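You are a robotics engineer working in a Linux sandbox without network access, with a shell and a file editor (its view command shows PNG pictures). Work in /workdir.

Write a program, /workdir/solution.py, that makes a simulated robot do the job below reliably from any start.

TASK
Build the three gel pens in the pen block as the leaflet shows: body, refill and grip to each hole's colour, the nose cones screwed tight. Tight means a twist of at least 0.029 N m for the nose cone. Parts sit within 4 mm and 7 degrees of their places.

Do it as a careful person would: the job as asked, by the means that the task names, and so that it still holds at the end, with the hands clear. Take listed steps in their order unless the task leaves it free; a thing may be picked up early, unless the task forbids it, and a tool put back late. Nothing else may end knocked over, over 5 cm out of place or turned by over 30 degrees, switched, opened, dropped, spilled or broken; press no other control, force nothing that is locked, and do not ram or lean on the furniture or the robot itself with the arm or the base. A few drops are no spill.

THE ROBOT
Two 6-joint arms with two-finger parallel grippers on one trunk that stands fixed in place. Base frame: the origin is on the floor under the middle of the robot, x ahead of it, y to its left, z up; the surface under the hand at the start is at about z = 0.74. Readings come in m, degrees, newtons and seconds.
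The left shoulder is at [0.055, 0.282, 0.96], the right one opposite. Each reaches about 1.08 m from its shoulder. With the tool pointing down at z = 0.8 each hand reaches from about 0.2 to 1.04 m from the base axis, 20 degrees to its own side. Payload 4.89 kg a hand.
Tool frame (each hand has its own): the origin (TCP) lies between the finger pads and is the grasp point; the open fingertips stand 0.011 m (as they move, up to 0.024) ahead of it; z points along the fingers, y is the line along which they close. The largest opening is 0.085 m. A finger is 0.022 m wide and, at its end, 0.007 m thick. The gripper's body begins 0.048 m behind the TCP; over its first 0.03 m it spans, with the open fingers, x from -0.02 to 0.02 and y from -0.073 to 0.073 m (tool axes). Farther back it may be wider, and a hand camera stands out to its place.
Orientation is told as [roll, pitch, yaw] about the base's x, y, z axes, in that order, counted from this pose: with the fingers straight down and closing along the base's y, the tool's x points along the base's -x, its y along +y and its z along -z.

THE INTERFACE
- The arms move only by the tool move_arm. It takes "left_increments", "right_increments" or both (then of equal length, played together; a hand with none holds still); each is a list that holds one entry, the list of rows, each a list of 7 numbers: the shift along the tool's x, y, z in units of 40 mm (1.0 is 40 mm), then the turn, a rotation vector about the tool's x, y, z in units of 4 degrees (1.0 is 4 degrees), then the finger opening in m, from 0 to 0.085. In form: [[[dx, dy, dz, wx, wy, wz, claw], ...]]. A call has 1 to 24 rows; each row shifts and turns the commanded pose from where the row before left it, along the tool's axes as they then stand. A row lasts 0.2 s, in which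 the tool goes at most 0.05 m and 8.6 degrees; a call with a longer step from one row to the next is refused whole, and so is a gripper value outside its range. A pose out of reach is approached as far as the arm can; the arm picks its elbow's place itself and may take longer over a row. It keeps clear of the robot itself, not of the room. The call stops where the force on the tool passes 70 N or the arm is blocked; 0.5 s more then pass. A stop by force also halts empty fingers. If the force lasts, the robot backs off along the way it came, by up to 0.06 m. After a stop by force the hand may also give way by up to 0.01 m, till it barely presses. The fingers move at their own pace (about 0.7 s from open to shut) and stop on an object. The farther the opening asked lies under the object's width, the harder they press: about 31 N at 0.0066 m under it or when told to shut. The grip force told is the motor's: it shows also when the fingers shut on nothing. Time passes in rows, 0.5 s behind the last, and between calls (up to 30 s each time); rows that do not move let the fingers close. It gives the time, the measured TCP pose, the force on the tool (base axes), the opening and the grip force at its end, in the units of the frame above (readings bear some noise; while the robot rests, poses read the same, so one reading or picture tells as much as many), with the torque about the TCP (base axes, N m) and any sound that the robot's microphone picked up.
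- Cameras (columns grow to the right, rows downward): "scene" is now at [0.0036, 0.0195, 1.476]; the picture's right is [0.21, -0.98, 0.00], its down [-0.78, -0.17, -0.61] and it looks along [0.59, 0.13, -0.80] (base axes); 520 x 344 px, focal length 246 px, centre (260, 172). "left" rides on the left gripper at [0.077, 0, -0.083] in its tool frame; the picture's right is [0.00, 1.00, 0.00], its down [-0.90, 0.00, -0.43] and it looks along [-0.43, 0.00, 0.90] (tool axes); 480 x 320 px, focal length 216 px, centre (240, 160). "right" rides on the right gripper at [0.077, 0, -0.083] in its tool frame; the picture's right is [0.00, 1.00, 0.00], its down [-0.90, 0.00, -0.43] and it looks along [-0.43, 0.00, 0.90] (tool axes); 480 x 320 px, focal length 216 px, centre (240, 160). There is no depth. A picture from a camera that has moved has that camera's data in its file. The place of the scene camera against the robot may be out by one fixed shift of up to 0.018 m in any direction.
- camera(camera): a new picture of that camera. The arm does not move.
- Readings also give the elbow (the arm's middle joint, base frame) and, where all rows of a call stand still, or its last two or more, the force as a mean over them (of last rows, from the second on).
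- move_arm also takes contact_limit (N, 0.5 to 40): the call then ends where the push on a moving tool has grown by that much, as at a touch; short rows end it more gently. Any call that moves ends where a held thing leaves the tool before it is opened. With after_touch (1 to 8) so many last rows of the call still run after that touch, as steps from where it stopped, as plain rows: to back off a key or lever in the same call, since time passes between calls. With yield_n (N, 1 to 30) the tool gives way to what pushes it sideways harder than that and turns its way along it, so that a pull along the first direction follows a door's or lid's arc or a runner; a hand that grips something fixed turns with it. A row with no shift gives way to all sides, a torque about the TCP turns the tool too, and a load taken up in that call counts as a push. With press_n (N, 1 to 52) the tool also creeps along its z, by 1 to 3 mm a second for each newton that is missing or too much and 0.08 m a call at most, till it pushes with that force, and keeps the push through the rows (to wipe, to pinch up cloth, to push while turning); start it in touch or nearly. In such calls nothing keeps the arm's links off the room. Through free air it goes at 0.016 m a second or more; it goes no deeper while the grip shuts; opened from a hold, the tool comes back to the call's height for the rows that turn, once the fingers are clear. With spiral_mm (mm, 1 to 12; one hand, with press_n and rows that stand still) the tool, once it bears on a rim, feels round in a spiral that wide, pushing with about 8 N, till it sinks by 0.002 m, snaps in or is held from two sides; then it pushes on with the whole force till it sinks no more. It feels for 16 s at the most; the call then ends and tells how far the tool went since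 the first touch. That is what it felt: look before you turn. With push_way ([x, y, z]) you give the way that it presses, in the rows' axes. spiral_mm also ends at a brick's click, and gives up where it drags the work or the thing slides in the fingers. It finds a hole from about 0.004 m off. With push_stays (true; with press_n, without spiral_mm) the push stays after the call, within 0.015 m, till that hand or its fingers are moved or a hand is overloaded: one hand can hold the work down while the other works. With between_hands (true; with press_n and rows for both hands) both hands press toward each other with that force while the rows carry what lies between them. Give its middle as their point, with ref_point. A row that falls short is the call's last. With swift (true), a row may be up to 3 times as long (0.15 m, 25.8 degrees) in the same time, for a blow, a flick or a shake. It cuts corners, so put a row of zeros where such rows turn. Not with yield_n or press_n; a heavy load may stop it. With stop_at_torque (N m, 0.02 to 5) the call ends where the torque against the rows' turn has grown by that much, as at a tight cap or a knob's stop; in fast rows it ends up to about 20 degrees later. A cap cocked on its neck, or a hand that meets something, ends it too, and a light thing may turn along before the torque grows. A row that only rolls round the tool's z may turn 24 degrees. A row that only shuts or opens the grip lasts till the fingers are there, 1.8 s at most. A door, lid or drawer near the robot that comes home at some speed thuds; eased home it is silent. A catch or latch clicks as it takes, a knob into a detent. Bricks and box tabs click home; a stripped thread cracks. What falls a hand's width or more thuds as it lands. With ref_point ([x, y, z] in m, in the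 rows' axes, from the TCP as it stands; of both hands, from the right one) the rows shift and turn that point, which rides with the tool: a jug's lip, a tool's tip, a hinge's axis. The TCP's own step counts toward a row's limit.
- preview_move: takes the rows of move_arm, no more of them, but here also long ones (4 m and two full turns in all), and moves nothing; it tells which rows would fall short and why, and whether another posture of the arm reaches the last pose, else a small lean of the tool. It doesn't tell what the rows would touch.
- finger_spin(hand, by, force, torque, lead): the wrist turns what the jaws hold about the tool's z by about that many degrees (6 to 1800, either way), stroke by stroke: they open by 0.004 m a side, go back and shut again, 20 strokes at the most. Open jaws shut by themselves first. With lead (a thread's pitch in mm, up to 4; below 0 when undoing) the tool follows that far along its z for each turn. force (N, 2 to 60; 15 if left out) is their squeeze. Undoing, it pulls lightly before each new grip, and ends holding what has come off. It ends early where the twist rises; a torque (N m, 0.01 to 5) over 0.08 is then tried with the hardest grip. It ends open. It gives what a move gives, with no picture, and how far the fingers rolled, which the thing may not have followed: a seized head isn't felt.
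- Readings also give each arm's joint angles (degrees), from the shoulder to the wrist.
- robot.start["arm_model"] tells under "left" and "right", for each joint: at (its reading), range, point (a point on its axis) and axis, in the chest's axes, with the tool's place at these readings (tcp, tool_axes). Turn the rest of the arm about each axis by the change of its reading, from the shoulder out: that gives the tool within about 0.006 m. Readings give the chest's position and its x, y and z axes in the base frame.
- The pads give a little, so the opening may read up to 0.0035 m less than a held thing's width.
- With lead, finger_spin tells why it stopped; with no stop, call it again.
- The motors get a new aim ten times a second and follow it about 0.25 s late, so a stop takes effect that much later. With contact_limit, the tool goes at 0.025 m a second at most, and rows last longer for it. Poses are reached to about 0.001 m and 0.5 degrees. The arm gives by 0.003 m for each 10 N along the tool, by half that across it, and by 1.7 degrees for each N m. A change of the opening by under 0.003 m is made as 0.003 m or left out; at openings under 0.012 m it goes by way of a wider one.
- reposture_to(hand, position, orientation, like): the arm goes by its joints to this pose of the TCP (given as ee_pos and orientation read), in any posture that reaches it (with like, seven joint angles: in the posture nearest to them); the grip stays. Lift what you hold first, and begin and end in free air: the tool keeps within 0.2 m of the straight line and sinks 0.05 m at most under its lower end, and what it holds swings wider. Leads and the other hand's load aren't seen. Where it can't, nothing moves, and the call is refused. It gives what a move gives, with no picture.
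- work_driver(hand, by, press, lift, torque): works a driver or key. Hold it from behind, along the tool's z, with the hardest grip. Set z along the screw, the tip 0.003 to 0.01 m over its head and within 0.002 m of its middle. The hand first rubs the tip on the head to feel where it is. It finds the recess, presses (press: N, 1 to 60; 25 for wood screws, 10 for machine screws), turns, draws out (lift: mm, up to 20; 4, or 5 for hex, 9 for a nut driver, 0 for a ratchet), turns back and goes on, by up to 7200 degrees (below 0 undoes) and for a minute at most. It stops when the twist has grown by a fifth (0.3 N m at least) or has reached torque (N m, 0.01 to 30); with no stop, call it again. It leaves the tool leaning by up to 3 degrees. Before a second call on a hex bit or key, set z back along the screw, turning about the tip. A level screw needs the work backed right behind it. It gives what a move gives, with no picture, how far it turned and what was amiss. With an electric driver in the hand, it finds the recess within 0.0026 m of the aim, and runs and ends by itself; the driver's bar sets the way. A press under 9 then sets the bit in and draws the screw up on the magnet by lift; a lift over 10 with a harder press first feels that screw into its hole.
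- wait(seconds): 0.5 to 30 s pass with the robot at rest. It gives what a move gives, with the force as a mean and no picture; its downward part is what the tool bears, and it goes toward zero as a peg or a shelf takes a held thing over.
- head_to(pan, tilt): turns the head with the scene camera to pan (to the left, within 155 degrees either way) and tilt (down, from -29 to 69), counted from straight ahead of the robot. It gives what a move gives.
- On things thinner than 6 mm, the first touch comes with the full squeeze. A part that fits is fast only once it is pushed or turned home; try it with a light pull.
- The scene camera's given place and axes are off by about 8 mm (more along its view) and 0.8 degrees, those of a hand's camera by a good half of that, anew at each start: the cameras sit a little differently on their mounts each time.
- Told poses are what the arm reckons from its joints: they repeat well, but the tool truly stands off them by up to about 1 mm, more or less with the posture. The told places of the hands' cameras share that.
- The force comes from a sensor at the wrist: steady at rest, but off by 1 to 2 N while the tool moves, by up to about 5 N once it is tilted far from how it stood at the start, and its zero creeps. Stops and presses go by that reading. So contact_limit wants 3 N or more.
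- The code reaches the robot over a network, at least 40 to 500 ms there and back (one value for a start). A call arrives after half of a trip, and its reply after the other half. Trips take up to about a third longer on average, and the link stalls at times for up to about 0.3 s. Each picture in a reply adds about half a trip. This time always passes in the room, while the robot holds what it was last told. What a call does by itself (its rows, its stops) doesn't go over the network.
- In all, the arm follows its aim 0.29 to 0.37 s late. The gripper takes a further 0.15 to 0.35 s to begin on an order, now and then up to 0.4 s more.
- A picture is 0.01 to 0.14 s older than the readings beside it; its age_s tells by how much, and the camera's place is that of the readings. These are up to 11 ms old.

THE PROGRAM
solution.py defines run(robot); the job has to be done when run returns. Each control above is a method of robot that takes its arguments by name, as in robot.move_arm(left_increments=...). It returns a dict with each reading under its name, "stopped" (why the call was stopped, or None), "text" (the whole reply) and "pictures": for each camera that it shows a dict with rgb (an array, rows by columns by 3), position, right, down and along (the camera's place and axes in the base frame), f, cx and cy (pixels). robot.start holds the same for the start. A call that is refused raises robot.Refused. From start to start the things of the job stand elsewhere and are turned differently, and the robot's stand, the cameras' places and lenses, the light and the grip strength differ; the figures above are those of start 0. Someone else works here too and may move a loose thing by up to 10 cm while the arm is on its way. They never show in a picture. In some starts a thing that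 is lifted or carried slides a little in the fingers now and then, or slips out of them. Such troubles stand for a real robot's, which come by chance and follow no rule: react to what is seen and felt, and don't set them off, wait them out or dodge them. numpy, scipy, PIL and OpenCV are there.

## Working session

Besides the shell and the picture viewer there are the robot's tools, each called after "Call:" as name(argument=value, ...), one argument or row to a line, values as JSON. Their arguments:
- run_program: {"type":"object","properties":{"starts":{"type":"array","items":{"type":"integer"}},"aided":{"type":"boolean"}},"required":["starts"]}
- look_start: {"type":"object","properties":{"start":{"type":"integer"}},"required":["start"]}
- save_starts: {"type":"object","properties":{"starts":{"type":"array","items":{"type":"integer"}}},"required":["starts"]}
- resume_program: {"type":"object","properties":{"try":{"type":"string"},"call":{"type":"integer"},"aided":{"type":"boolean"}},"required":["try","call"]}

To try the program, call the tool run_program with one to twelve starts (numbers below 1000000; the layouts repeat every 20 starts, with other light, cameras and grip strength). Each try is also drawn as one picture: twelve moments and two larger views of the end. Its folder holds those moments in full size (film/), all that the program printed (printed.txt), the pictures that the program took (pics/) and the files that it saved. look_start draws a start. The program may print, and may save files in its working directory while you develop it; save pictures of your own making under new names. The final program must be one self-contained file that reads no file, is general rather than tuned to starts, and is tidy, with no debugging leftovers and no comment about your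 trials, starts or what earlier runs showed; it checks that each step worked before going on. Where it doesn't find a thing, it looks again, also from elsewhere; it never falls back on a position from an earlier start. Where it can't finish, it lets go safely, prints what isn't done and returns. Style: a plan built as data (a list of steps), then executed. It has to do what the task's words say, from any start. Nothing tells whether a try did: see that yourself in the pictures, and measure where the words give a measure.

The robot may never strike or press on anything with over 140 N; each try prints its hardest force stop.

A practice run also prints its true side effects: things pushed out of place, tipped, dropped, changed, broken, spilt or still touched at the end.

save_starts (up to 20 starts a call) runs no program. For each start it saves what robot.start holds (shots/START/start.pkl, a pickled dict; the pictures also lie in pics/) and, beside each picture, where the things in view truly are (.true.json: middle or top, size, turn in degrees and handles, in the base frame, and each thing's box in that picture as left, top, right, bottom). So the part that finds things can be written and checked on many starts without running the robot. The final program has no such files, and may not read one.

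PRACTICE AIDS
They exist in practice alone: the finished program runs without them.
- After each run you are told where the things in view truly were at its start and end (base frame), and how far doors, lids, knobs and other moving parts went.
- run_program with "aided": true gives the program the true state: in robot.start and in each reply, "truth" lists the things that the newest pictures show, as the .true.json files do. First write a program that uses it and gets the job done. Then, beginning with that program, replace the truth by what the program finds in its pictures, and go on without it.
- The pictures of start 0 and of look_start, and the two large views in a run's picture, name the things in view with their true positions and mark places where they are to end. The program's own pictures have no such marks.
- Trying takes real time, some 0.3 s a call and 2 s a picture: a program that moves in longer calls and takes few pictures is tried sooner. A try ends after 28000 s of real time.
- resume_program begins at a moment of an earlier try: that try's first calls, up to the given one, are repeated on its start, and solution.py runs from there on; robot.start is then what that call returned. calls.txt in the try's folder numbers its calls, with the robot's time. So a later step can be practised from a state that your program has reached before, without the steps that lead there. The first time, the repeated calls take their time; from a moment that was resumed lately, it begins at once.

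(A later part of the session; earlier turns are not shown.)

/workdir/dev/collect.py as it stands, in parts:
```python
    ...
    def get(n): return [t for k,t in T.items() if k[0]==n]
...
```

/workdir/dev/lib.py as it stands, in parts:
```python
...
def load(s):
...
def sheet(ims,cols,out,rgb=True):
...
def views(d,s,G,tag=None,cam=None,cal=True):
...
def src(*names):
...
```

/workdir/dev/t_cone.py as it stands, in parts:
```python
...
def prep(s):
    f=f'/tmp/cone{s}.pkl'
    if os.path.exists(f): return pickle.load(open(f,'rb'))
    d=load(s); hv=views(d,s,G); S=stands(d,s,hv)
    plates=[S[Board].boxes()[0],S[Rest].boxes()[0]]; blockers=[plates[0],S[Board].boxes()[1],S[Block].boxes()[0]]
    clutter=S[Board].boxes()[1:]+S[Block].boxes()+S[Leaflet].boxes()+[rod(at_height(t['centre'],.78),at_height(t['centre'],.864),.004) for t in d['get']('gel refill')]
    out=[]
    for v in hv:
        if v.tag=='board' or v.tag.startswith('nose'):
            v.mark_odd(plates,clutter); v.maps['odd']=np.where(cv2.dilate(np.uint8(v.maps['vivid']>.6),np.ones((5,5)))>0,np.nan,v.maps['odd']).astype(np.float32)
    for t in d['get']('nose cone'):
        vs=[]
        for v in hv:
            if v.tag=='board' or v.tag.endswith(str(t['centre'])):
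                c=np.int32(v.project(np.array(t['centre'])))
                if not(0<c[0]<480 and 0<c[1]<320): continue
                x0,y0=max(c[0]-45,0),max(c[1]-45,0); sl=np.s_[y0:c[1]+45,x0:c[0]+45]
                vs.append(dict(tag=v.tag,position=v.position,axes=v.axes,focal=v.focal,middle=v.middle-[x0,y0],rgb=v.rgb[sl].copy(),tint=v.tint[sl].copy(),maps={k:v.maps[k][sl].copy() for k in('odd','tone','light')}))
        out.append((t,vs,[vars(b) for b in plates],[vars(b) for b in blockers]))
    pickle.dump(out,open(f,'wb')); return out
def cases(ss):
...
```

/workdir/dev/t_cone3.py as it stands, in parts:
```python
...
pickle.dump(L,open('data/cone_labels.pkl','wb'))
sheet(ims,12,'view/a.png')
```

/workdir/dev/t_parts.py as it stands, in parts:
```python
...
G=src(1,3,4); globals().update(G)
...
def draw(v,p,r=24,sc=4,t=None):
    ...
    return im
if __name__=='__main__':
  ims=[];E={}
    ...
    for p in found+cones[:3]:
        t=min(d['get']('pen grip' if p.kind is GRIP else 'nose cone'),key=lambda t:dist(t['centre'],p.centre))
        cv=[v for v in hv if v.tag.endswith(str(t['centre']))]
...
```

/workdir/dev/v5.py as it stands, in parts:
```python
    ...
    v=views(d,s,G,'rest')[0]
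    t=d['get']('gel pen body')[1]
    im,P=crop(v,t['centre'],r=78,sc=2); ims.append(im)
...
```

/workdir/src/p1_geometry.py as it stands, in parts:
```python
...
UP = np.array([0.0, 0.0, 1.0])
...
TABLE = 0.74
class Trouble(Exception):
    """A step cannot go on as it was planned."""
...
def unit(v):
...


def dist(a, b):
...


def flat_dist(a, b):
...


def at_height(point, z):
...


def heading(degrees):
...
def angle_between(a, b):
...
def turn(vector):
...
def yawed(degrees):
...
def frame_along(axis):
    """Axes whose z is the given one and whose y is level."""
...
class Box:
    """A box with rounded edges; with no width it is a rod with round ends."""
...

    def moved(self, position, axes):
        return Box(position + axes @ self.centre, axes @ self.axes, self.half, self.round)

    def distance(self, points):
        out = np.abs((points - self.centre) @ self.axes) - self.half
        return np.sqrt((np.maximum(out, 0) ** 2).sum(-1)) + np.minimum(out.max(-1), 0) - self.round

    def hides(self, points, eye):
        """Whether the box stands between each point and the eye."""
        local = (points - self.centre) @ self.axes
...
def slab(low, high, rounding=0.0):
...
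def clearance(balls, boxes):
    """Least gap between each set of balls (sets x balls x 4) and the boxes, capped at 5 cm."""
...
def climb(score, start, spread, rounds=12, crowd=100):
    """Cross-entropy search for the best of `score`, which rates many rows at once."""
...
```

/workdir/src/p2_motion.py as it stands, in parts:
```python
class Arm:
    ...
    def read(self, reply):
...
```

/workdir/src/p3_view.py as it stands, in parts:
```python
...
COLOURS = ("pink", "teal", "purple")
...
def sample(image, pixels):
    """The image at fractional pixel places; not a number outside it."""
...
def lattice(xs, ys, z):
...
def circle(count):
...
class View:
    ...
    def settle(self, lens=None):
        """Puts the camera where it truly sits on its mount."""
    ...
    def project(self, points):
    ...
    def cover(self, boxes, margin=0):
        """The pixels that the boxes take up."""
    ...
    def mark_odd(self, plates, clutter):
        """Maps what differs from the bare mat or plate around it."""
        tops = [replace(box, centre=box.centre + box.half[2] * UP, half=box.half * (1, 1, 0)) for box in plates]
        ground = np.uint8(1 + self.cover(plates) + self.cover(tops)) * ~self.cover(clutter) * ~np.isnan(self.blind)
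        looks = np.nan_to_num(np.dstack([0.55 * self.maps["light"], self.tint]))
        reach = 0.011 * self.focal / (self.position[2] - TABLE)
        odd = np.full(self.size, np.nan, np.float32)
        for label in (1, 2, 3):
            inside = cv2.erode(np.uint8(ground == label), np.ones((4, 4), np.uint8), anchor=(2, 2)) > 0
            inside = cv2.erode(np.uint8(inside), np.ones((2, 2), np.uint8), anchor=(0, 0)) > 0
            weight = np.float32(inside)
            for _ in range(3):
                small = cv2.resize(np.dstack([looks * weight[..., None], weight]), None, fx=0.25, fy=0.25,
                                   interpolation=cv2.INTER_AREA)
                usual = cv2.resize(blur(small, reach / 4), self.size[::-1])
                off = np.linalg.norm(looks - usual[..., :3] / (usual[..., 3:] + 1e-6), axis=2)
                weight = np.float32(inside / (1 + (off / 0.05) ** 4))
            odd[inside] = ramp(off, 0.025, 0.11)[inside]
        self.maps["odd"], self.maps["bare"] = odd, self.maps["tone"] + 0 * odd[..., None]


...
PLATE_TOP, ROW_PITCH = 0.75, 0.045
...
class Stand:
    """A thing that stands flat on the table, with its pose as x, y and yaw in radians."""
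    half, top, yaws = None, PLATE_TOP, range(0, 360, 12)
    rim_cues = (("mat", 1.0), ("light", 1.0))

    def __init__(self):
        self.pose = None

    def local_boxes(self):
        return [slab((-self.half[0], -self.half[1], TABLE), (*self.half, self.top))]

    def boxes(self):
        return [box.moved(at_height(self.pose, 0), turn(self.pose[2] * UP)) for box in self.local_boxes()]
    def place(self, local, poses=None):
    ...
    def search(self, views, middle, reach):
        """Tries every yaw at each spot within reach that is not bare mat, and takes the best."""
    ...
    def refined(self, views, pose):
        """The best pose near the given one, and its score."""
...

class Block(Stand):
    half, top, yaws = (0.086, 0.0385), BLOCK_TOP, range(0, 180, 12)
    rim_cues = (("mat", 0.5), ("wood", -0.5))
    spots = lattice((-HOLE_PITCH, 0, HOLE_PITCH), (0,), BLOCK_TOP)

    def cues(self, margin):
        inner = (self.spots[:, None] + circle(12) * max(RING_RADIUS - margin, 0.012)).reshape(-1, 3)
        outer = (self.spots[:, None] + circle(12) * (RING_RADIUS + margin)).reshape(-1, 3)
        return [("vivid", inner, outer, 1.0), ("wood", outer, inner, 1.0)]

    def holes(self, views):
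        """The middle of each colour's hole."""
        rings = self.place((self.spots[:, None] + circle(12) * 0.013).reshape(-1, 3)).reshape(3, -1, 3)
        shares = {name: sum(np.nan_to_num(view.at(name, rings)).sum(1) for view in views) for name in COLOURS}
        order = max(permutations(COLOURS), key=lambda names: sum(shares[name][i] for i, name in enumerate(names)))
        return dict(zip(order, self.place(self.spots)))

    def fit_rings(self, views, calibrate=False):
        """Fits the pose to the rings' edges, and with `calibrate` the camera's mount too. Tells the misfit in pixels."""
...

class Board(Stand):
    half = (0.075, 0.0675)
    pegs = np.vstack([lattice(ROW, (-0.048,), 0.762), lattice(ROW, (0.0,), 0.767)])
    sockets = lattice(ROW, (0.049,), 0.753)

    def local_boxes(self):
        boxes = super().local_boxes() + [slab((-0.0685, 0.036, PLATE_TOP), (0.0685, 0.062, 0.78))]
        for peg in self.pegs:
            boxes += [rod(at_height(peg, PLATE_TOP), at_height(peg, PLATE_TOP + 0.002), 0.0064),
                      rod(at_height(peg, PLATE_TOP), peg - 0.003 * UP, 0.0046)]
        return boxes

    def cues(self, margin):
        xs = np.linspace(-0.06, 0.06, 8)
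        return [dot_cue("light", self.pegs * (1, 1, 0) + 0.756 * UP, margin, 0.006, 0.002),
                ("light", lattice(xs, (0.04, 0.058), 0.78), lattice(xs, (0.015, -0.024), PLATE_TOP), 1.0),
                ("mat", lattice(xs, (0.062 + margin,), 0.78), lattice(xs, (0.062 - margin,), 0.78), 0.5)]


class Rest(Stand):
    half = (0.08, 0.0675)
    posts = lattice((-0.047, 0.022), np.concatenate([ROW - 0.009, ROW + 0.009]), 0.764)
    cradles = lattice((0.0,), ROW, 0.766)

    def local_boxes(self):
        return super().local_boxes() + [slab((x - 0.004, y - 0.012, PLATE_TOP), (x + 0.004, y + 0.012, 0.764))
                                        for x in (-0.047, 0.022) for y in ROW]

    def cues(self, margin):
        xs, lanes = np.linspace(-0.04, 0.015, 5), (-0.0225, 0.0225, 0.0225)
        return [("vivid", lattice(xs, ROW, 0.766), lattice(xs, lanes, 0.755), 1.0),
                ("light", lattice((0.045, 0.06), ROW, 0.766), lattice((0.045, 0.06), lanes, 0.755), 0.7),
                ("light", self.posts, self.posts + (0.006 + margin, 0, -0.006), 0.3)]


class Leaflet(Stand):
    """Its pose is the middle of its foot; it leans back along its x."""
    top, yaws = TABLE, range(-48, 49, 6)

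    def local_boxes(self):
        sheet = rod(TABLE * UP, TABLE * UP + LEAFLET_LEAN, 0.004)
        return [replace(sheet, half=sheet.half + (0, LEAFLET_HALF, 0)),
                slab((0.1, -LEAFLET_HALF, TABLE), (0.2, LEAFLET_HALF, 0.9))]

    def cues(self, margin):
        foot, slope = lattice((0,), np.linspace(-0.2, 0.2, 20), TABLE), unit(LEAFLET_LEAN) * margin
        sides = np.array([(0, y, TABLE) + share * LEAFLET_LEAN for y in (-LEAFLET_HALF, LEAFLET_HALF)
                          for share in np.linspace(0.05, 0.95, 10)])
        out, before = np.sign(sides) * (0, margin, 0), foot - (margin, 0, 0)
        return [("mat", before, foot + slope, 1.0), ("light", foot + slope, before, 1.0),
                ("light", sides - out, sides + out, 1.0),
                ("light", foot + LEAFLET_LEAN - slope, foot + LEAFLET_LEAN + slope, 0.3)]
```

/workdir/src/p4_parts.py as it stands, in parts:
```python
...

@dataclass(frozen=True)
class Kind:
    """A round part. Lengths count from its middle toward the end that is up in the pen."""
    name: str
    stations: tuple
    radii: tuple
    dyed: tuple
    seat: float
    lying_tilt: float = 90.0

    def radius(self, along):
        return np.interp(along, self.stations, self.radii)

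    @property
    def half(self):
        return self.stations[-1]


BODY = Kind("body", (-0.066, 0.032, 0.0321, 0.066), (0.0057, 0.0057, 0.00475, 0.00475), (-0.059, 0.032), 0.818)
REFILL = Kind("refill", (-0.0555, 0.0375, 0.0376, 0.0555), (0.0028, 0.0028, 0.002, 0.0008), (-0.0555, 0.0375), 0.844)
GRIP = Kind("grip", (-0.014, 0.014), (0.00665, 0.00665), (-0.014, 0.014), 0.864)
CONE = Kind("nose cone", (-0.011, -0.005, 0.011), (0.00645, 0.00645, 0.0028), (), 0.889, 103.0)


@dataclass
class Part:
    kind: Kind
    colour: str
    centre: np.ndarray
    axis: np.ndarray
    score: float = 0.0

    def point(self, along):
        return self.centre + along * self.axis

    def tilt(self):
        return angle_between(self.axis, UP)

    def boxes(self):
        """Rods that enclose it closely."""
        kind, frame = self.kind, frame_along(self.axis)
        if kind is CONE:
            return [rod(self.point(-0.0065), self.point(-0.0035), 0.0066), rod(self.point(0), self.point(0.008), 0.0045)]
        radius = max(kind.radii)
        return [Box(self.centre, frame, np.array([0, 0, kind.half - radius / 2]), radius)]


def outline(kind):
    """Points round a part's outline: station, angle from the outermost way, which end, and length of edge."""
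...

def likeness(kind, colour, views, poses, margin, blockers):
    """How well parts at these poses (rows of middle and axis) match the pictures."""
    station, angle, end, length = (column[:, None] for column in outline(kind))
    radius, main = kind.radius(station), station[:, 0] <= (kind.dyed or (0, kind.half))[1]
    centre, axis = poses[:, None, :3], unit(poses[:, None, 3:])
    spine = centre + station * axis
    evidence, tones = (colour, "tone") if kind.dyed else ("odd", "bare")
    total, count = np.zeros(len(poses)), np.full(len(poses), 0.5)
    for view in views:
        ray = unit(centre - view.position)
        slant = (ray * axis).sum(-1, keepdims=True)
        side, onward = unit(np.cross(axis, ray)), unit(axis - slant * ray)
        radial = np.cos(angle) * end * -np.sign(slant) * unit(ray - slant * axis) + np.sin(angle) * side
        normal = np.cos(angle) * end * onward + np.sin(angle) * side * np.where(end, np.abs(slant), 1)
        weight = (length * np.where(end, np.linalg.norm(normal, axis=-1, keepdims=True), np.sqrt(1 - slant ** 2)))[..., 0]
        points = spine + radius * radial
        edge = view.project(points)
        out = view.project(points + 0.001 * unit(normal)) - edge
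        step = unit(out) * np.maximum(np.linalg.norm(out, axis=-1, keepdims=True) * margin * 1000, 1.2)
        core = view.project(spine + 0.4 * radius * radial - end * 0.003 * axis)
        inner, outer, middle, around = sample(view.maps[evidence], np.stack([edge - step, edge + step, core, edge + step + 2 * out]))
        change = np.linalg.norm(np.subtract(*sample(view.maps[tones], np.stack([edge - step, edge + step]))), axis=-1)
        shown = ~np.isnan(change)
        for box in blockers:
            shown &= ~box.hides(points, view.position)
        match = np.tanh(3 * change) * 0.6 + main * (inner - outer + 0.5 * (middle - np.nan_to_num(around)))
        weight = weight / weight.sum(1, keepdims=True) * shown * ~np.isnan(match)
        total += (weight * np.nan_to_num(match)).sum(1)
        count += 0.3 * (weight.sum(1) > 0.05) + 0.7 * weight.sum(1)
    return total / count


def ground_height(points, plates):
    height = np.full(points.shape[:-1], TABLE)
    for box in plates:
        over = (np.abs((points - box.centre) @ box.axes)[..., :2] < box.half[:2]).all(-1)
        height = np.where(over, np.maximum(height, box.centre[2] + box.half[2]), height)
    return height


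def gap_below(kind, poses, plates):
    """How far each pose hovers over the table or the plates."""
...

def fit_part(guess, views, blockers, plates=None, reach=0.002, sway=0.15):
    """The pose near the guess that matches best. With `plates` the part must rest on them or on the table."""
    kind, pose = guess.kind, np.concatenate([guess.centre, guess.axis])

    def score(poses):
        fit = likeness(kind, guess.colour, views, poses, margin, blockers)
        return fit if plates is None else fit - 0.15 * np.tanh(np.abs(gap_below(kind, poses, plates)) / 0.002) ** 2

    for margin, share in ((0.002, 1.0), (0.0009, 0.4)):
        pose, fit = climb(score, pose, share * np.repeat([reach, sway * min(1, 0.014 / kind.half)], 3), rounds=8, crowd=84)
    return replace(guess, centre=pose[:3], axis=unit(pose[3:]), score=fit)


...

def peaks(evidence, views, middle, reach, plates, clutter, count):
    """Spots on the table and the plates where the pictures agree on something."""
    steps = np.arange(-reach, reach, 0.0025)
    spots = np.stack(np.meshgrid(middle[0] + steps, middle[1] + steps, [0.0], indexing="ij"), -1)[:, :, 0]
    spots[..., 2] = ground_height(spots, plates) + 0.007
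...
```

```bash
cd /workdir; python - <<'E'
s=open('src/p4_parts.py').read()
i=s.index('def likeness('); j=s.index('def ground_height')
s=s[:i]+'''def likeness(kind, colour, views, poses, margin, blockers):
    """How well parts at these poses (rows of middle and axis) match the pictures.

    An outline matches where the part's colour ends on it, and where a smooth background breaks off at it."""
    station, angle, end, length = (column[:, None] for column in outline(kind))
    radius, main = kind.radius(station), station[:, 0] <= (kind.dyed or (0, kind.half))[1]
    centre, axis = poses[:, None, :3], unit(poses[:, None, 3:])
    spine = centre + station * axis
    evidence, trust = (colour, 1.0) if kind.dyed else ("odd", 0.25)
    total, count = np.zeros(len(poses)), np.full(len(poses), 0.5)
    for view in views:
        ray = unit(centre - view.position)
        slant = (ray * axis).sum(-1, keepdims=True)
        side, onward = unit(np.cross(axis, ray)), unit(axis - slant * ray)
        radial = np.cos(angle) * end * -np.sign(slant) * unit(ray - slant * axis) + np.sin(angle) * side
        normal = np.cos(angle) * end * onward + np.sin(angle) * side * np.where(end, np.abs(slant), 1)
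        weight = (length * np.where(end, np.linalg.norm(normal, axis=-1, keepdims=True), np.sqrt(1 - slant ** 2)))[..., 0]
        points = spine + radius * radial
        edge = view.project(points)
        out = view.project(points + 0.001 * unit(normal)) - edge
        step = unit(out) * np.maximum(np.linalg.norm(out, axis=-1, keepdims=True) * margin * 1000, 1.2)
        core = view.project(spine + 0.4 * radius * radial - end * 0.003 * axis)
        inner, outer, middle, around = sample(view.maps[evidence], np.stack([edge - step, edge + step, core, edge + step + 2 * out]))
        rises = np.diff(sample(view.maps["tone"], edge + np.array([-1, 1, 3, 5])[:, None, None, None] * step), axis=0)
        jump, kink, rough = np.tanh(6 * np.linalg.norm([rises[0], *np.diff(rises, axis=0)], axis=-1))
        match = 0.25 * jump + 0.6 * (kink - rough * ~np.isnan(around))
        match += trust * main * (inner - outer + 0.5 * (middle - np.nan_to_num(around)))
        shown = ~np.isnan(match)
        for box in blockers:
            shown &= ~box.hides(points, view.position)
        weight = weight / weight.sum(1, keepdims=True) * shown
        total += (weight * np.nan_to_num(match)).sum(1)
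        count += 0.3 * (weight.sum(1) > 0.05) + 0.7 * weight.sum(1)
    return total / count


'''+s[j:]
i=s.index('def fit_part('); j=s.index('def peaks(')
s=s[:i]+'''def rested(kind, poses, tilt, plates):
    """The poses set to one tilt and let down on the ground."""
    level = unit(poses[:, 3:] * (1, 1, 0))
    poses = np.column_stack([poses[:, :3], level * np.sin(np.radians(tilt)) + UP * np.cos(np.radians(tilt))])
    poses[:, 2] -= gap_below(kind, poses, plates)
    return poses


def fit_part(guess, views, blockers, settle=lambda poses: poses, cost=lambda poses: 0):
    """The pose near the guess that matches best. `settle` and `cost` bring in what is known of it."""
    kind, pose = guess.kind, np.concatenate([guess.centre, guess.axis])
    spread = np.repeat([0.002, 0.18 * min(1, 0.014 / kind.half)], 3)
    for margin, share in ((0.002, 1.0), (0.0009, 0.4)):
        pose, fit = climb(lambda x: likeness(kind, guess.colour, views, settle(x), margin, blockers) - cost(x),
                          pose, share * spread, rounds=6, crowd=70)
    pose = settle(pose[None])[0]
    return replace(guess, centre=pose[:3], axis=unit(pose[3:]), score=fit)


def find_near(kind, colour, spot, views, blockers, plates):
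    """The best match for a part near a spot: lying, standing or, if that matches clearly better, leaning."""
    def best_starts(tilts, count):
        if kind.half < 0.03:
            steps = np.arange(-2, 3) * 0.003
            poses = np.array([[*point, *way] for point in lattice(spot[0] + steps, spot[1] + steps, 0) for way in circle(12)])
        else:
            poses = np.array([[*(spot + step * way), *way] for step in np.linspace(-0.04, 0.04, 9) for way in circle(72)])
        poses = np.vstack([rested(kind, poses[::1 if tilt else 12], tilt, plates) for tilt in tilts])
        scores = likeness(kind, colour, views, poses, 0.002, blockers)
        for _ in range(count):
            best = poses[np.argmax(scores)]
            scores[poses[:, 3:] @ best[3:] > 0.8] = -1
            yield Part(kind, colour, best[:3], best[3:])

    def hovering(poses):
        return 0.04 + 0.1 * np.tanh(np.abs(gap_below(kind, poses, plates)) / 0.002) ** 2

    small = kind.half < 0.03
    fits = [fit_part(start, views, blockers, lambda poses: rested(kind, poses, start.tilt(), plates))
            for start in best_starts((kind.lying_tilt, 0) if small else (90,), 2 if kind is GRIP else 3)]
    starts = [max(fits, key=lambda part: part.score)] + list(best_starts((65, 135), 2) if small else ())
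    fits += [fit_part(start, views, blockers, cost=hovering) for start in starts]
    return max(fits, key=lambda part: part.score)


'''+s[j:]
open('src/p4_parts.py','w').write(s)
s=open('src/p3_view.py').read()
s=s.replace('''        self.maps["odd"], self.maps["bare"] = odd, self.maps["tone"] + 0 * odd[..., None]''','''        self.maps["odd"] = odd''')
open('src/p3_view.py','w').write(s)
E
cat > dev/t_cone4.py <<'E'
import sys; sys.path.insert(0,'dev')
from t_cone import *
LAB=pickle.load(open('data/cone_labels.pkl','rb'))
real=G['fit_part']; log=[]
def spy(*a,**k): p=real(*a,**k); log.append((p,'cost' in k)); return p
G['fit_part']=spy
for s,t,V,pl,bl in cases(map(int,sys.argv[1:])):
    V=[v for v in V if v.tag=='board'][:4]+[v for v in V if v.tag!='board']; log.clear(); t0=time.time()
    q=find_near(CONE,None,np.array(t['centre'])+.002,V,bl,pl); lab=LAB[(s,tuple(t['centre']))]
    a=max((p for p,f in log if not f),key=lambda p:p.score); b=max((p for p,f in log if f),key=lambda p:p.score)
    print(f"{s} {t['tilt']} flat {a.score:.2f} {dist(a.centre,t['centre'])*1e3:.1f} {angle_between(a.axis,lab[3:]):.0f} free {b.score-a.score:+.2f} {dist(b.centre,t['centre'])*1e3:.1f} {angle_between(b.axis,lab[3:]):.0f} tilt {b.tilt():.0f} {time.time()-t0:.1f}s")
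E
export OMP_NUM_THREADS=1; python dev/t_cone4.py $(seq 20 29) > /tmp/a.txt 2>&1 & python dev/t_cone4.py $(seq 30 39) > /tmp/b.txt 2>&1; wait; paste /tmp/a.txt /tmp/b.txt
```

```text
20 103 flat 0.47 0.2 1 free -0.03 0.4 1 tilt 104 1.6s	30 103 flat 0.58 0.6 2 free -0.02 0.6 4 tilt 99 1.6s
20 103 flat 0.64 0.8 2 free -0.04 0.7 2 tilt 102 1.6s	30 103 flat 0.62 0.8 1 free -0.04 1.2 4 tilt 107 1.6s
20 103 flat 0.65 0.2 0 free -0.04 0.3 1 tilt 104 1.3s	30 104 flat 0.63 1.1 1 free -0.04 0.9 3 tilt 106 1.6s
21 103 flat 0.71 0.6 2 free +0.00 2.0 11 tilt 113 1.4s	31 103 flat 0.64 1.2 1 free -0.01 2.5 13 tilt 114 1.6s
21 103 flat 0.58 0.6 7 free +0.00 1.0 7 tilt 106 1.5s	31 103 flat 0.56 1.5 1 free -0.02 1.7 9 tilt 94 1.6s
21 103 flat 0.64 0.9 3 free -0.04 1.0 3 tilt 101 1.1s	31 103 flat 0.59 2.8 4 free -0.03 2.6 7 tilt 109 1.6s
22 103 flat 0.59 1.3 3 free -0.04 1.3 2 tilt 102 1.1s	32 62 flat 0.47 7.2 51 free +0.09 1.7 12 tilt 50 1.7s
22 103 flat 0.67 1.1 1 free -0.04 1.0 1 tilt 104 1.0s	32 103 flat 0.56 0.5 1 free -0.04 0.6 2 tilt 104 1.3s
22 103 flat 0.66 1.1 3 free -0.04 0.8 3 tilt 102 1.1s	32 103 flat 0.62 0.7 1 free -0.04 0.8 2 tilt 105 1.1s
23 103 flat 0.58 1.4 1 free -0.03 1.3 4 tilt 99 1.1s	33 103 flat 0.59 0.9 1 free -0.04 0.9 1 tilt 103 1.4s
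23 103 flat 0.71 0.7 1 free -0.04 1.3 8 tilt 96 1.1s	33 103 flat 0.35 2.8 18 free -0.01 2.6 16 tilt 117 1.3s
23 103 flat 0.53 0.6 2 free -0.04 0.7 5 tilt 101 1.1s	33 103 flat 0.54 1.1 0 free -0.04 0.9 0 tilt 103 1.1s
24 103 flat 0.52 1.4 2 free -0.04 1.6 3 tilt 103 1.0s	34 103 flat 0.46 0.2 1 free -0.05 0.5 3 tilt 100 1.1s
24 103 flat 0.48 0.8 1 free -0.01 10.0 76 tilt 52 0.6s	34 103 flat 0.61 0.5 2 free -0.04 0.4 1 tilt 102 1.2s
24 103 flat 0.57 1.1 1 free -0.03 1.3 4 tilt 99 1.1s	34 103 flat 0.52 0.5 0 free -0.03 3.9 27 tilt 76 1.3s
25 103 flat 0.58 0.4 5 free -0.01 1.3 9 tilt 94 1.0s	35 103 flat 0.56 0.2 10 free -0.04 0.4 11 tilt 100 1.1s
25 103 flat 0.64 0.4 1 free -0.04 0.6 2 tilt 105 1.1s	35 103 flat 0.47 1.4 2 free -0.04 1.5 4 tilt 99 1.1s
25 74 flat 0.46 3.8 29 free +0.02 2.0 16 tilt 58 1.1s	35 103 flat 0.48 0.8 2 free -0.04 0.7 2 tilt 104 1.1s
26 137 flat 0.23 8.2 115 free -0.01 8.3 87 tilt 136 0.6s	36 103 flat 0.49 3.1 3 free -0.05 2.0 11 tilt 113 1.0s
26 65 flat 0.46 5.1 39 free +0.01 2.8 17 tilt 50 1.0s	36 103 flat 0.64 0.2 1 free -0.03 0.5 4 tilt 99 1.0s
26 103 flat 0.56 0.6 1 free -0.04 0.6 2 tilt 102 1.1s	36 103 flat 0.64 0.9 1 free -0.04 1.3 3 tilt 104 0.6s
27 103 flat 0.63 0.4 0 free -0.04 0.3 0 tilt 103 1.1s	37 103 flat 0.66 0.4 0 free -0.03 0.3 1 tilt 102 1.6s
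27 103 flat 0.60 0.7 0 free -0.04 0.6 2 tilt 101 1.1s	37 103 flat 0.64 0.6 3 free -0.03 0.9 3 tilt 104 1.6s
27 136 flat 0.42 6.5 96 free +0.11 2.9 162 tilt 27 1.1s	37 103 flat 0.55 0.2 3 free -0.01 1.1 10 tilt 93 1.6s
28 104 flat 0.55 0.8 2 free -0.02 2.0 10 tilt 113 1.4s	38 103 flat 0.58 0.7 1 free -0.04 0.6 2 tilt 101 1.7s
28 103 flat 0.63 0.4 3 free -0.03 0.8 4 tilt 99 1.4s	38 103 flat 0.29 1.4 4 free -0.04 1.4 6 tilt 108 1.0s
28 103 flat 0.61 1.0 1 free -0.05 1.0 4 tilt 99 1.2s	38 103 flat 0.56 1.7 2 free -0.04 1.4 1 tilt 102 1.6s
29 103 flat 0.47 1.6 5 free -0.03 2.5 6 tilt 108 1.0s	39 103 flat 0.47 0.7 1 free -0.04 0.7 3 tilt 100 1.6s
29 103 flat 0.47 1.7 5 free -0.03 1.7 5 tilt 98 1.0s	39 103 flat 0.56 1.1 0 free -0.04 1.0 0 tilt 103 1.6s
29 103 flat 0.51 0.4 1 free -0.02 4.0 28 tilt 75 1.1s	39 63 flat 0.45 7.6 52 free +0.03 2.9 25 tilt 44 1.6s
```

```bash
cd /workdir; python - <<'E'
s=open('src/p4_parts.py').read()
s=s.replace('''def find_near(kind, colour, spot, views, blockers, plates):
    """The best match for a part near a spot: lying, standing or, if that matches clearly better, leaning."""''','''def find_near(kind, colour, spot, views, blockers, plates, props):
    """The best match for a part near a spot: lying, standing or, if that matches clearly better, leaning on a prop."""''')
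s=s.replace('''    starts = [max(fits, key=lambda part: part.score)] + list(best_starts((65, 135), 2) if small else ())
    fits += [fit_part(start, views, blockers, cost=hovering) for start in starts]
    return max(fits, key=lambda part: part.score)
''','''    best = max(fits, key=lambda part: part.score)
    if best.score > kind.least / 2 and clearance(best.balls()[None], props)[0] < 0.004:
        fits += [replace(fit_part(start, views, blockers, cost=hovering), leaning=True)
                 for start in [best] + list(best_starts((65, 135), 2) if small else ())]
    return max(fits, key=lambda part: part.score)
''')
s=s.replace('''    score: float = 0.0

''','''    score: float = 0.0
    leaning: bool = False

''')
s=s.replace('''    def boxes(self):
        """Rods that''','''    def moved(self, position, axes):
        return replace(self, centre=position + axes @ self.centre, axis=axes @ self.axis)

    def balls(self):
        stations = np.linspace(-self.kind.half + 0.003, self.kind.half - 0.003, int(self.kind.half / 0.003))
        return np.column_stack([self.point(stations[:, None]), self.kind.radius(stations)])

    def boxes(self):
        """Rods that''')
i=s.index('@dataclass(frozen=True)'); j=s.index('@dataclass\nclass Part')
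s=s[:i]+'''@dataclass(frozen=True)
class Kind:
    """A round part. Stations count from its middle toward the end that is up in the pen."""
    name: str
    stations: tuple
    radii: tuple
    dyed: tuple         # the stations between which it has the pen's colour
    seat: float         # the height of its middle in the finished pen
    least: float        # the least likeness at which it counts as seen
    lying_tilt: float = 90.0

    def radius(self, along):
        return np.interp(along, self.stations, self.radii)

    @property
    def half(self):
        return self.stations[-1]


BODY = Kind("body", (-0.066, 0.032, 0.0321, 0.066), (0.0057, 0.0057, 0.00475, 0.00475), (-0.059, 0.032), 0.818, 0.7)
REFILL = Kind("refill", (-0.0555, 0.0375, 0.0376, 0.0555), (0.0028, 0.0028, 0.002, 0.0008), (-0.0555, 0.0375), 0.844, 0.6)
GRIP = Kind("grip", (-0.014, 0.014), (0.00665, 0.00665), (-0.014, 0.014), 0.864, 0.7)
CONE = Kind("nose cone", (-0.011, -0.005, 0.011), (0.00645, 0.00645, 0.0028), (), 0.889, 0.3, 103.0)
KINDS = (BODY, REFILL, GRIP, CONE)


'''+s[j:]
s+='''

# ---------------------------------------------------------------- what is known of the table

class Bench:
    """The stands, the loose parts, the pens as far as they are built, and what else is in the way."""

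    def __init__(self):
        self.block, self.board, self.rest, self.leaflet = Block(), Board(), Rest(), Leaflet()
        self.holes = {}
        self.loose = []
        self.bodies = {}
        self.built = {colour: [] for colour in COLOURS}
        self.clutter = []
        self.room = [slab((-1, -2, 0), (2, 2, TABLE)), slab((1.08, -2, 0), (2, 2, 2)), slab((-1, 0.85, 0), (2, 2, 2))]

    def seat(self, kind, colour):
        """The part as it sits in the finished pen."""
        hole = self.block.place(self.block.spots)[self.holes[colour]]
        body = self.bodies.get(colour) or Part(BODY, colour, at_height(hole, BODY.seat), UP)
        return Part(kind, colour if kind.dyed else None, body.point(kind.seat - BODY.seat), body.axis)

    def pens(self, but=None):
        return [box for colour in COLOURS if colour != but for kind in self.built[colour]
                for box in self.seat(kind, colour).boxes()]

    def stands(self):
        return [box for stand in (self.block, self.board, self.rest, self.leaflet) for box in stand.boxes()] + self.clutter

    def plates(self):
        return [stand.boxes()[0] for stand in (self.board, self.rest, self.block)]

    def blockers(self):
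        return self.plates() + [self.board.boxes()[1], self.leaflet.boxes()[0]]

    def boxes(self, but=None):
        """Everything in the way, but for one loose part or one colour's pen."""
        loose = [box for part in self.loose if part is not but for box in part.boxes()]
        return self.room + self.stands() + self.pens(but) + loose

    def lay_out(self, view):
        """Finds the stands, and any heaps of cloth, in a picture of the whole table."""
        self.clutter = []
        for stand in (self.block, self.board, self.rest, self.leaflet):
            if stand.search([view], (0.6, 0.1), 0.5) < stand.least:
                raise Trouble(f"the {stand.name} is not in view")
        steps = np.arange(-0.7, 0.7, 0.005)
        spots = lattice(0.55 + steps, 0.1 + steps, TABLE + 0.02).reshape(len(steps), len(steps), 3)
        strange = np.where(view.cover(self.stands(), 3), 0, view.maps["vivid"])
        labels, _ = ndimage.label(ndimage.binary_opening(sample(np.float32(strange), view.project(spots)) > 0.5, iterations=4))
        for label in range(1, labels.max() + 1):
            middle, size, yaw = cv2.minAreaRect(np.float32(spots[labels == label][:, :2]))
            self.clutter.append(Box(at_height(middle, TABLE), yawed(yaw), np.array([size[0] / 2, size[1] / 2, 0.05]), 0.008))

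    def follow(self, stand, views):
        """Fits a stand anew, searching round it if it has been moved. Tells how far it is from where it was."""
        before = stand.pose
        stand.pose, score = stand.refined(views, before)
        if score < stand.sure:
            fitted = stand.pose
            if stand.search(views, before, 0.12) < max(score + 0.2, stand.least):
                stand.pose = fitted if score > stand.least else before
        if stand is self.block:
            stand.pose[2] = before[2] + (stand.pose[2] - before[2] + np.pi / 2) % np.pi - np.pi / 2
            stand.fit_rings(views)
        spin = turn((stand.pose[2] - before[2]) * UP)
        shift = at_height(stand.pose, 0) - spin @ at_height(before, 0)
        if stand is self.block:
            self.bodies = {colour: body.moved(shift, spin) for colour, body in self.bodies.items()}
        return flat_dist(stand.pose, before) + 0.08 * abs(stand.pose[2] - before[2])

    def homes(self, kind):
        """The poses in which parts of this kind are laid out, if they have any."""
        if kind is BODY:
            way = heading(np.degrees(self.rest.pose[2]))
            return [np.concatenate([spot, sign * way]) for spot in self.rest.place(self.rest.cradles) for sign in (1, -1)]
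        if kind is REFILL:
            return [np.concatenate([spot + REFILL.half * UP, UP]) for spot in self.board.place(self.board.sockets)]
        return []

    def scan(self, views, middle, reach):
        """Finds the loose parts within reach of a spot anew."""
        def near(part):
            return flat_dist(part.centre, middle) < reach + (part.kind.half if part.kind.half > 0.03 else 0)

        def taken():
            return [box for part in self.loose for box in part.boxes()] + self.pens()

        def keep(fits, kind):
            for part in sorted(fits, key=lambda part: -part.score):
                alike = [other for other in self.loose if other.kind is kind and other.colour == part.colour]
                if part.score > kind.least and all(dist(part.centre, other.centre) > 0.011 for other in alike):
                    self.loose.append(part)
                    alike.append(part)
                    if len(alike) > (1 if kind.dyed else sum(CONE not in kinds for kinds in self.built.values())):
                        self.loose = [other for other in self.loose if other is not min(alike, key=lambda p: p.score)]

        self.loose = [part for part in self.loose if not near(part)]
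        blockers, plates = self.blockers(), self.plates()
        masks = [box for box in self.stands() if not any(dist(box.centre, plate.centre) < 1e-6 for plate in plates[:2])]
        for kind in KINDS:
            wanted = [colour for colour in COLOURS if kind not in self.built[colour]]
            if not kind.dyed and wanted:
                for view in views:
                    view.mark_odd(plates[:2], masks + taken())
            for colour in wanted if kind.dyed else [None] * bool(wanted):
                homes = np.array([pose for pose in self.homes(kind) if flat_dist(pose, middle) < reach + kind.half])
                if len(homes):
                    pose = homes[np.argmax(likeness(kind, colour, views, homes, 0.0025, blockers))]
                    keep([fit_part(Part(kind, colour, pose[:3], pose[3:]), views, blockers, cost=staying(pose))], kind)
                if self.homes(kind) and any(part.kind is kind and part.colour == colour for part in self.loose):
                    continue
                spots = peaks(colour or "odd", views, middle, reach, plates[:2], masks + taken(), 2 if kind.dyed else 6)
                keep([find_near(kind, colour, spot, views, blockers, plates[:2], self.stands() + taken()) for spot in spots], kind)
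'''
s=s.replace('''def find_near(''','''def staying(pose, shift=0.004, sway=0.08):
    """A cost for straying from a pose."""
    def cost(poses):
        return 0.02 * (((poses[:, :3] - pose[:3]) / shift) ** 2 + ((unit(poses[:, 3:]) - pose[3:]) / sway) ** 2).sum(1)
    return cost


def find_near(''')
open('src/p4_parts.py','w').write(s)
s=open('src/p3_view.py').read()
s=s.replace('''    half, top, yaws = None, PLATE_TOP, range(0, 360, 12)
''','''    half, top, yaws = None, PLATE_TOP, range(0, 360, 12)
    least, sure = 1.2, 2.0
''')
s=s.replace('''class Block(Stand):
''','''class Block(Stand):
    name, least, sure = "pen block", 0.65, 1.3
''').replace('''class Board(Stand):
    half = (0.075, 0.0675)''','''class Board(Stand):
    name, half = "parts board", (0.075, 0.0675)''').replace('''class Rest(Stand):
    half = (0.08, 0.0675)''','''class Rest(Stand):
    name, least, sure = "pen rest", 0.9, 1.3
    half = (0.08, 0.0675)''').replace('''    top, yaws = TABLE, range(-48, 49, 6)''','''    name, least, sure = "leaflet", 0.8, 0.0
    top, yaws = TABLE, range(-48, 49, 6)''')
s=s.replace('''        """The middle of each colour's hole."""''','''        """Which hole has which colour."""''').replace("return dict(zip(order, self.place(self.spots)))","return {name: i for i, name in enumerate(order)}")
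open('src/p3_view.py','w').write(s)
E
cat > dev/t_scan.py <<'E'
import sys; sys.path.insert(0,'dev')
from lib import *
G=src(1,3,4); globals().update(G)
np.set_printoptions(precision=1,suppress=True,linewidth=200)
N={BODY:'gel pen body',REFILL:'gel refill',GRIP:'pen grip',CONE:'nose cone'}
real=G['find_near']; log=[]
def spy(*a,**k): p=real(*a,**k); log.append(p); return p
G['find_near']=spy
for s in map(int,sys.argv[1:]):
    d=load(s); v=views(d,s,G,'clear'); hv=views(d,s,G); t0=time.time(); log.clear()
    B=Bench(); B.lay_out(v[0]); tag=lambda t:[x for x in hv if x.tag==t]
    c=B.block.pose.copy(); B.block.search(tag('block')[:2],c,.036); B.follow(B.block,tag('block')[:4]); B.holes=B.block.holes(tag('block'))
    for k in (B.board,B.rest,B.leaflet): k.pose[:2]+=B.block.pose[:2]-c[:2]
    B.follow(B.leaflet,tag('block')); B.board.search(tag('board')[:3],B.board.pose,.024); B.rest.search(tag('rest'),B.rest.pose,.024)
    B.scan(tag('rest'),B.rest.pose,.08); B.scan(tag('board'),B.board.pose,.17)
    line=f'{s} {time.time()-t0:.0f}s cl{len(B.clutter)}'
    for K in KINDS:
        line+=f' |{K.name[:1]}'
        for p in B.loose:
            if p.kind is K:
                t=min(d['get'](N[K]),key=lambda t:dist(t['centre'],p.centre)); line+=f' {p.score:.2f}/{dist(t["centre"],p.centre)*1e3:.1f}'+'L'*p.leaning
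    false=[p for p in log if min(dist(t['centre'],p.centre) for t in d['get'](N[p.kind]))>.015]
    print(line,'false',[(k.name[0],round(max(p.score for p in false if p.kind is k),2)) for k in KINDS if any(p.kind is k for p in false)],flush=True)
    pickle.dump(dict(poses=[k.pose for k in (B.block,B.board,B.rest,B.leaflet)],holes=B.holes,clutter=[vars(b) for b in B.clutter],loose=[dict(vars(p),kind=KINDS.index(p.kind)) for p in B.loose]),open(f'data/{s}.bench','wb'))
E
export OMP_NUM_THREADS=1; python dev/t_scan.py $(seq 20 29) > /tmp/a.txt 2>&1 & python dev/t_scan.py $(seq 30 39) > /tmp/b.txt 2>&1; wait; cat /tmp/a.txt /tmp/b.txt
```

```text
20 35s cl8 |b 0.96/2.9 1.16/0.4 1.00/0.9 |r 1.29/0.8 1.17/1.5 1.21/0.9 |g 1.26/0.7 1.49/0.9L 1.62/1.0 |n 0.62/0.5 0.62/0.4 0.47/0.4 false [('r', 0.69), ('n', 0.35)]
21 34s cl2 |b 0.98/2.8 1.13/1.2 0.96/1.3 |r 1.32/0.6 1.25/1.5 1.30/0.6 |g 1.40/0.5 1.49/1.4L 1.17/1.4L |n 0.71/0.6 0.51/1.0 0.48/3.2L false [('r', 0.37), ('g', 0.28), ('n', 0.36)]
22 33s cl5 |b 1.17/2.5 1.15/1.3 1.11/1.0 |r 1.33/1.4 1.19/1.0 1.29/0.4 |g 1.36/0.7 1.37/0.4 1.49/0.8L |n 0.77/1.2 0.69/1.5 0.65/1.2 false [('r', 0.72), ('g', 0.28), ('n', 0.25)]
23 29s cl4 |b 1.11/2.1 1.21/0.7 1.12/1.6 |r 1.40/0.7 1.18/1.4 1.13/0.8 |g 1.37/1.5L 1.62/0.6 1.33/0.9 |n 0.67/0.9 0.65/1.2 0.57/0.4 false [('r', 0.21), ('g', 0.11), ('n', 0.28)]
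24 29s cl7 |b 0.91/1.9 1.01/0.9 0.96/1.1 |r 1.34/0.3 1.13/1.2 1.09/0.2 |g 1.48/0.9L 1.59/0.2 1.62/0.1 |n 0.69/0.9 0.55/1.2 0.50/0.7 false [('r', 0.71), ('n', 0.28)]
25 37s cl4 |b 0.94/0.9 1.18/0.9 0.97/0.7 |r 1.35/0.6 1.21/0.5 1.32/0.5 |g 1.39/0.7 1.68/0.8 1.75/1.1 |n 0.58/0.6 0.57/2.9L 0.54/0.4 false [('r', 0.72), ('g', 1.17), ('n', 0.36)]
26 35s cl3 |b 1.11/3.3 1.18/1.8 1.09/1.8 |r 1.32/0.3 1.02/1.0 0.91/0.4 |g 1.39/0.4 1.22/0.8 1.58/1.0 |n 0.62/0.6 0.50/5.1 false [('r', 0.81), ('g', 0.29), ('n', 0.23)]
27 36s cl5 |b 1.11/1.3 1.17/1.2 1.17/1.2 |r 1.42/0.8 1.31/1.0 1.30/0.4 |g 1.58/0.7 1.64/0.7 1.60/1.2L |n 0.68/1.1 0.67/1.4 0.65/2.9L false [('r', 0.8), ('g', 0.24), ('n', 0.49)]
28 27s cl8 |b 1.19/1.4 1.19/0.9 1.23/0.8 |r 1.26/0.3 0.98/0.6 0.98/0.6 |g 1.32/0.2 1.59/0.4 1.33/1.2L |n 0.80/0.5 0.74/0.9 0.60/1.2 false [('r', 0.27), ('g', 0.1), ('n', 0.37)]
29 33s cl6 |b 0.92/3.9 1.04/1.2 0.96/3.1 |r 1.28/0.8 0.92/1.3 0.98/1.1 |g 1.64/0.7 1.36/1.1L 1.30/0.9 |n 0.55/0.4 0.51/1.1 0.51/1.5 false [('r', 0.76), ('g', 0.29), ('n', 0.25)]
30 32s cl6 |b 0.99/2.2 1.19/0.8 1.03/0.6 |r 1.31/0.4 1.09/0.9 1.09/0.5 |g 1.48/0.9L 1.57/0.5 1.36/0.5 |n 0.67/1.0 0.58/0.3 0.57/0.7 false [('r', 0.74), ('n', 0.44)]
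31 39s cl2 |b 1.05/2.2 1.25/0.9 1.05/1.4 |r 1.23/1.2 1.20/0.7 1.33/1.0 |g 1.43/1.5 1.43/1.8L 0.91/3.5 |n 0.75/0.7 0.66/1.2 0.52/1.6 false [('r', 0.74), ('n', 0.2)]
32 34s cl6 |b 0.96/1.3 1.08/1.6 0.97/1.0 |r 1.35/0.8 1.03/1.4 1.15/1.0 |g 1.46/1.1L 1.46/1.1L 1.46/1.0 |n 0.72/0.6 0.65/2.5L 0.57/4.3 false [('r', 0.8), ('g', 0.28), ('n', 0.28)]
33 34s cl6 |b 0.93/2.6 1.06/2.7 1.01/1.5 |r 1.30/0.4 1.20/0.7 1.19/0.6 |g 1.56/0.8 1.43/1.0L 1.52/0.1 |n 0.70/0.8 0.67/0.9 0.35/2.6 false [('r', 0.78), ('g', 0.17), ('n', 0.25)]
34 30s cl2 |b 1.09/1.7 1.23/0.6 1.09/2.3 |r 1.25/0.6 1.08/0.5 1.25/0.4 |g 1.17/0.2 1.31/0.7 1.64/0.6 |n 0.55/0.5 0.52/0.5 0.42/0.4 false [('r', 0.45), ('g', 0.29), ('n', 0.25)]
35 23s cl6 |b 1.07/2.4 1.14/0.9 1.07/1.7 |r 1.28/0.8 1.17/1.2 1.11/1.0 |g 1.54/0.8 1.30/2.1L 1.31/1.0L |n 0.63/0.7 0.54/194.0 0.51/0.7 false [('r', 0.36), ('g', 0.31), ('n', 0.54)]
36 23s cl6 |b 1.00/1.8 1.15/0.2 1.06/0.5 |r 1.42/1.0 1.21/0.7 1.32/0.8 |g 1.57/1.4 1.61/0.3 1.64/1.1 |n 0.67/0.3 0.54/0.8 0.51/6.7L false [('r', 0.85), ('g', 0.16), ('n', 0.25)]
37 21s cl7 |b 1.20/1.2 1.23/1.1 1.24/2.6 |r 1.32/1.1 1.15/0.8 1.13/0.8 |g 1.57/1.1 1.28/0.2 1.74/0.8 |n 0.77/0.6 0.69/0.3 0.68/1.1 false [('r', 0.74), ('n', 0.2)]
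38 27s cl7 |b 0.87/2.1 1.04/2.8 0.90/2.1 |r 1.35/0.4 1.07/1.1 1.16/1.4 |g 1.24/1.3L 1.44/1.2L 1.67/0.4 |n 0.64/0.6 0.63/1.1 0.49/1.4 false [('r', 0.7), ('g', 1.13), ('n', 0.25)]
39 26s cl7 |b 0.97/2.8 1.16/0.9 1.01/1.7 |r 1.35/0.9 1.13/1.0 1.16/0.6 |g 1.60/0.1 1.57/1.0 1.44/0.2 |n 0.55/1.1L 0.52/1.4 0.47/1.0 false [('r', 0.76), ('g', 1.1), ('n', 0.27)]
```

```bash
cd /workdir; cat > dev/t_false.py <<'E'
import sys; sys.path.insert(0,'dev')
from lib import *
G=src(1,3,4); globals().update(G)
from t_parts import draw
np.set_printoptions(precision=1,suppress=True,linewidth=200)
N={BODY:'gel pen body',REFILL:'gel refill',GRIP:'pen grip',CONE:'nose cone'}
def bench(s):
    b=pickle.load(open(f'data/{s}.bench','rb')); B=Bench()
    for k,p in zip((B.block,B.board,B.rest,B.leaflet),b['poses']): k.pose=p
    B.holes=b['holes']; B.clutter=[Box(**x) for x in b['clutter']]; B.loose=[Part(**dict(p,kind=KINDS[p['kind']])) for p in b['loose']]
    return B
if __name__=='__main__':
  real=G['find_near']; log=[]
  def spy(*a,**k): p=real(*a,**k); log.append(p); return p
  G['find_near']=spy
  ims=[]
  E=[]
  for s in range(20,40):
    B=bench(s); d=load(s)
    for p in B.loose:
        if p.kind is BODY:
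            t=min(d['get'](N[BODY]),key=lambda t:dist(t['centre'],p.centre)); E.append((COLOURS.index(p.colour),*((p.centre-t['centre'])@frame_along(p.axis)*1000),p.tilt()))
  E=np.array(E)
  for c in range(3): print(COLOURS[c],E[E[:,0]==c].mean(0),E[E[:,0]==c].std(0))
  for s in (25,35,27,30,38):
    d=load(s); B=bench(s); hv=views(d,s,G,'board'); log.clear(); print(s,[(b.centre[:2].round(2).tolist(),b.half[:2].round(2).tolist()) for b in B.clutter])
    B.scan(hv,B.board.pose,.17)
    for p in log:
        if min(dist(t['centre'],p.centre) for t in d['get'](N[p.kind]))>.015 and p.score>(1 if p.kind is GRIP else .4) and p.kind is not REFILL:
            ims+=[label(draw(v,p,r=28,sc=3),f'{s} {p.score:.2f}') for v in hv]+[np.zeros((8,8,3),np.uint8)]*(7-len(hv))
  sheet(ims,7,'view/a.png')
E
python dev/t_false.py
```

```text
pink [ 0.  -2.  -0.3 -0.5 90.8] [0.  0.8 0.5 0.5 0.9]
teal [ 1.  -0.  -0.4 -0.3 89.7] [0.  1.1 0.4 0.5 0.8]
purple [ 2.  -1.2  0.  -0.5 90.7] [0.  0.7 0.4 0.6 0.6]
25 [([0.14, 0.66], [0.04, 0.05]), ([0.25, 0.36], [0.02, 0.02]), ([0.81, 0.61], [0.13, 0.09]), ([0.79, -0.35], [0.1, 0.12])]
35 [([0.15, 0.66], [0.03, 0.07]), ([0.18, -0.33], [0.02, 0.03]), ([0.24, -0.38], [0.02, 0.02]), ([0.25, 0.37], [0.02, 0.01]), ([0.72, -0.34], [0.09, 0.11]), ([0.76, 0.6], [0.12, 0.08])]
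27 [([0.01, 0.65], [0.02, 0.02]), ([0.19, 0.31], [0.01, 0.01]), ([0.25, 0.36], [0.02, 0.02]), ([0.85, 0.66], [0.13, 0.09]), ([0.84, -0.3], [0.12, 0.1])]
30 [([-0.05, 0.64], [0.16, 0.07]), ([0.13, 0.65], [0.03, 0.07]), ([0.17, -0.35], [0.02, 0.03]), ([0.24, 0.36], [0.02, 0.02]), ([0.74, 0.6], [0.12, 0.08]), ([0.73, -0.34], [0.11, 0.1])]
38 [([-0.05, 0.64], [0.1, 0.15]), ([0.16, -0.31], [0.02, 0.02]), ([0.16, 0.63], [0.01, 0.01]), ([0.17, 0.33], [0.02, 0.02]), ([0.25, 0.39], [0.02, 0.02]), ([0.8, -0.21], [0.09, 0.12]), ([0.82, 0.72], [0.12, 0.06])]
```

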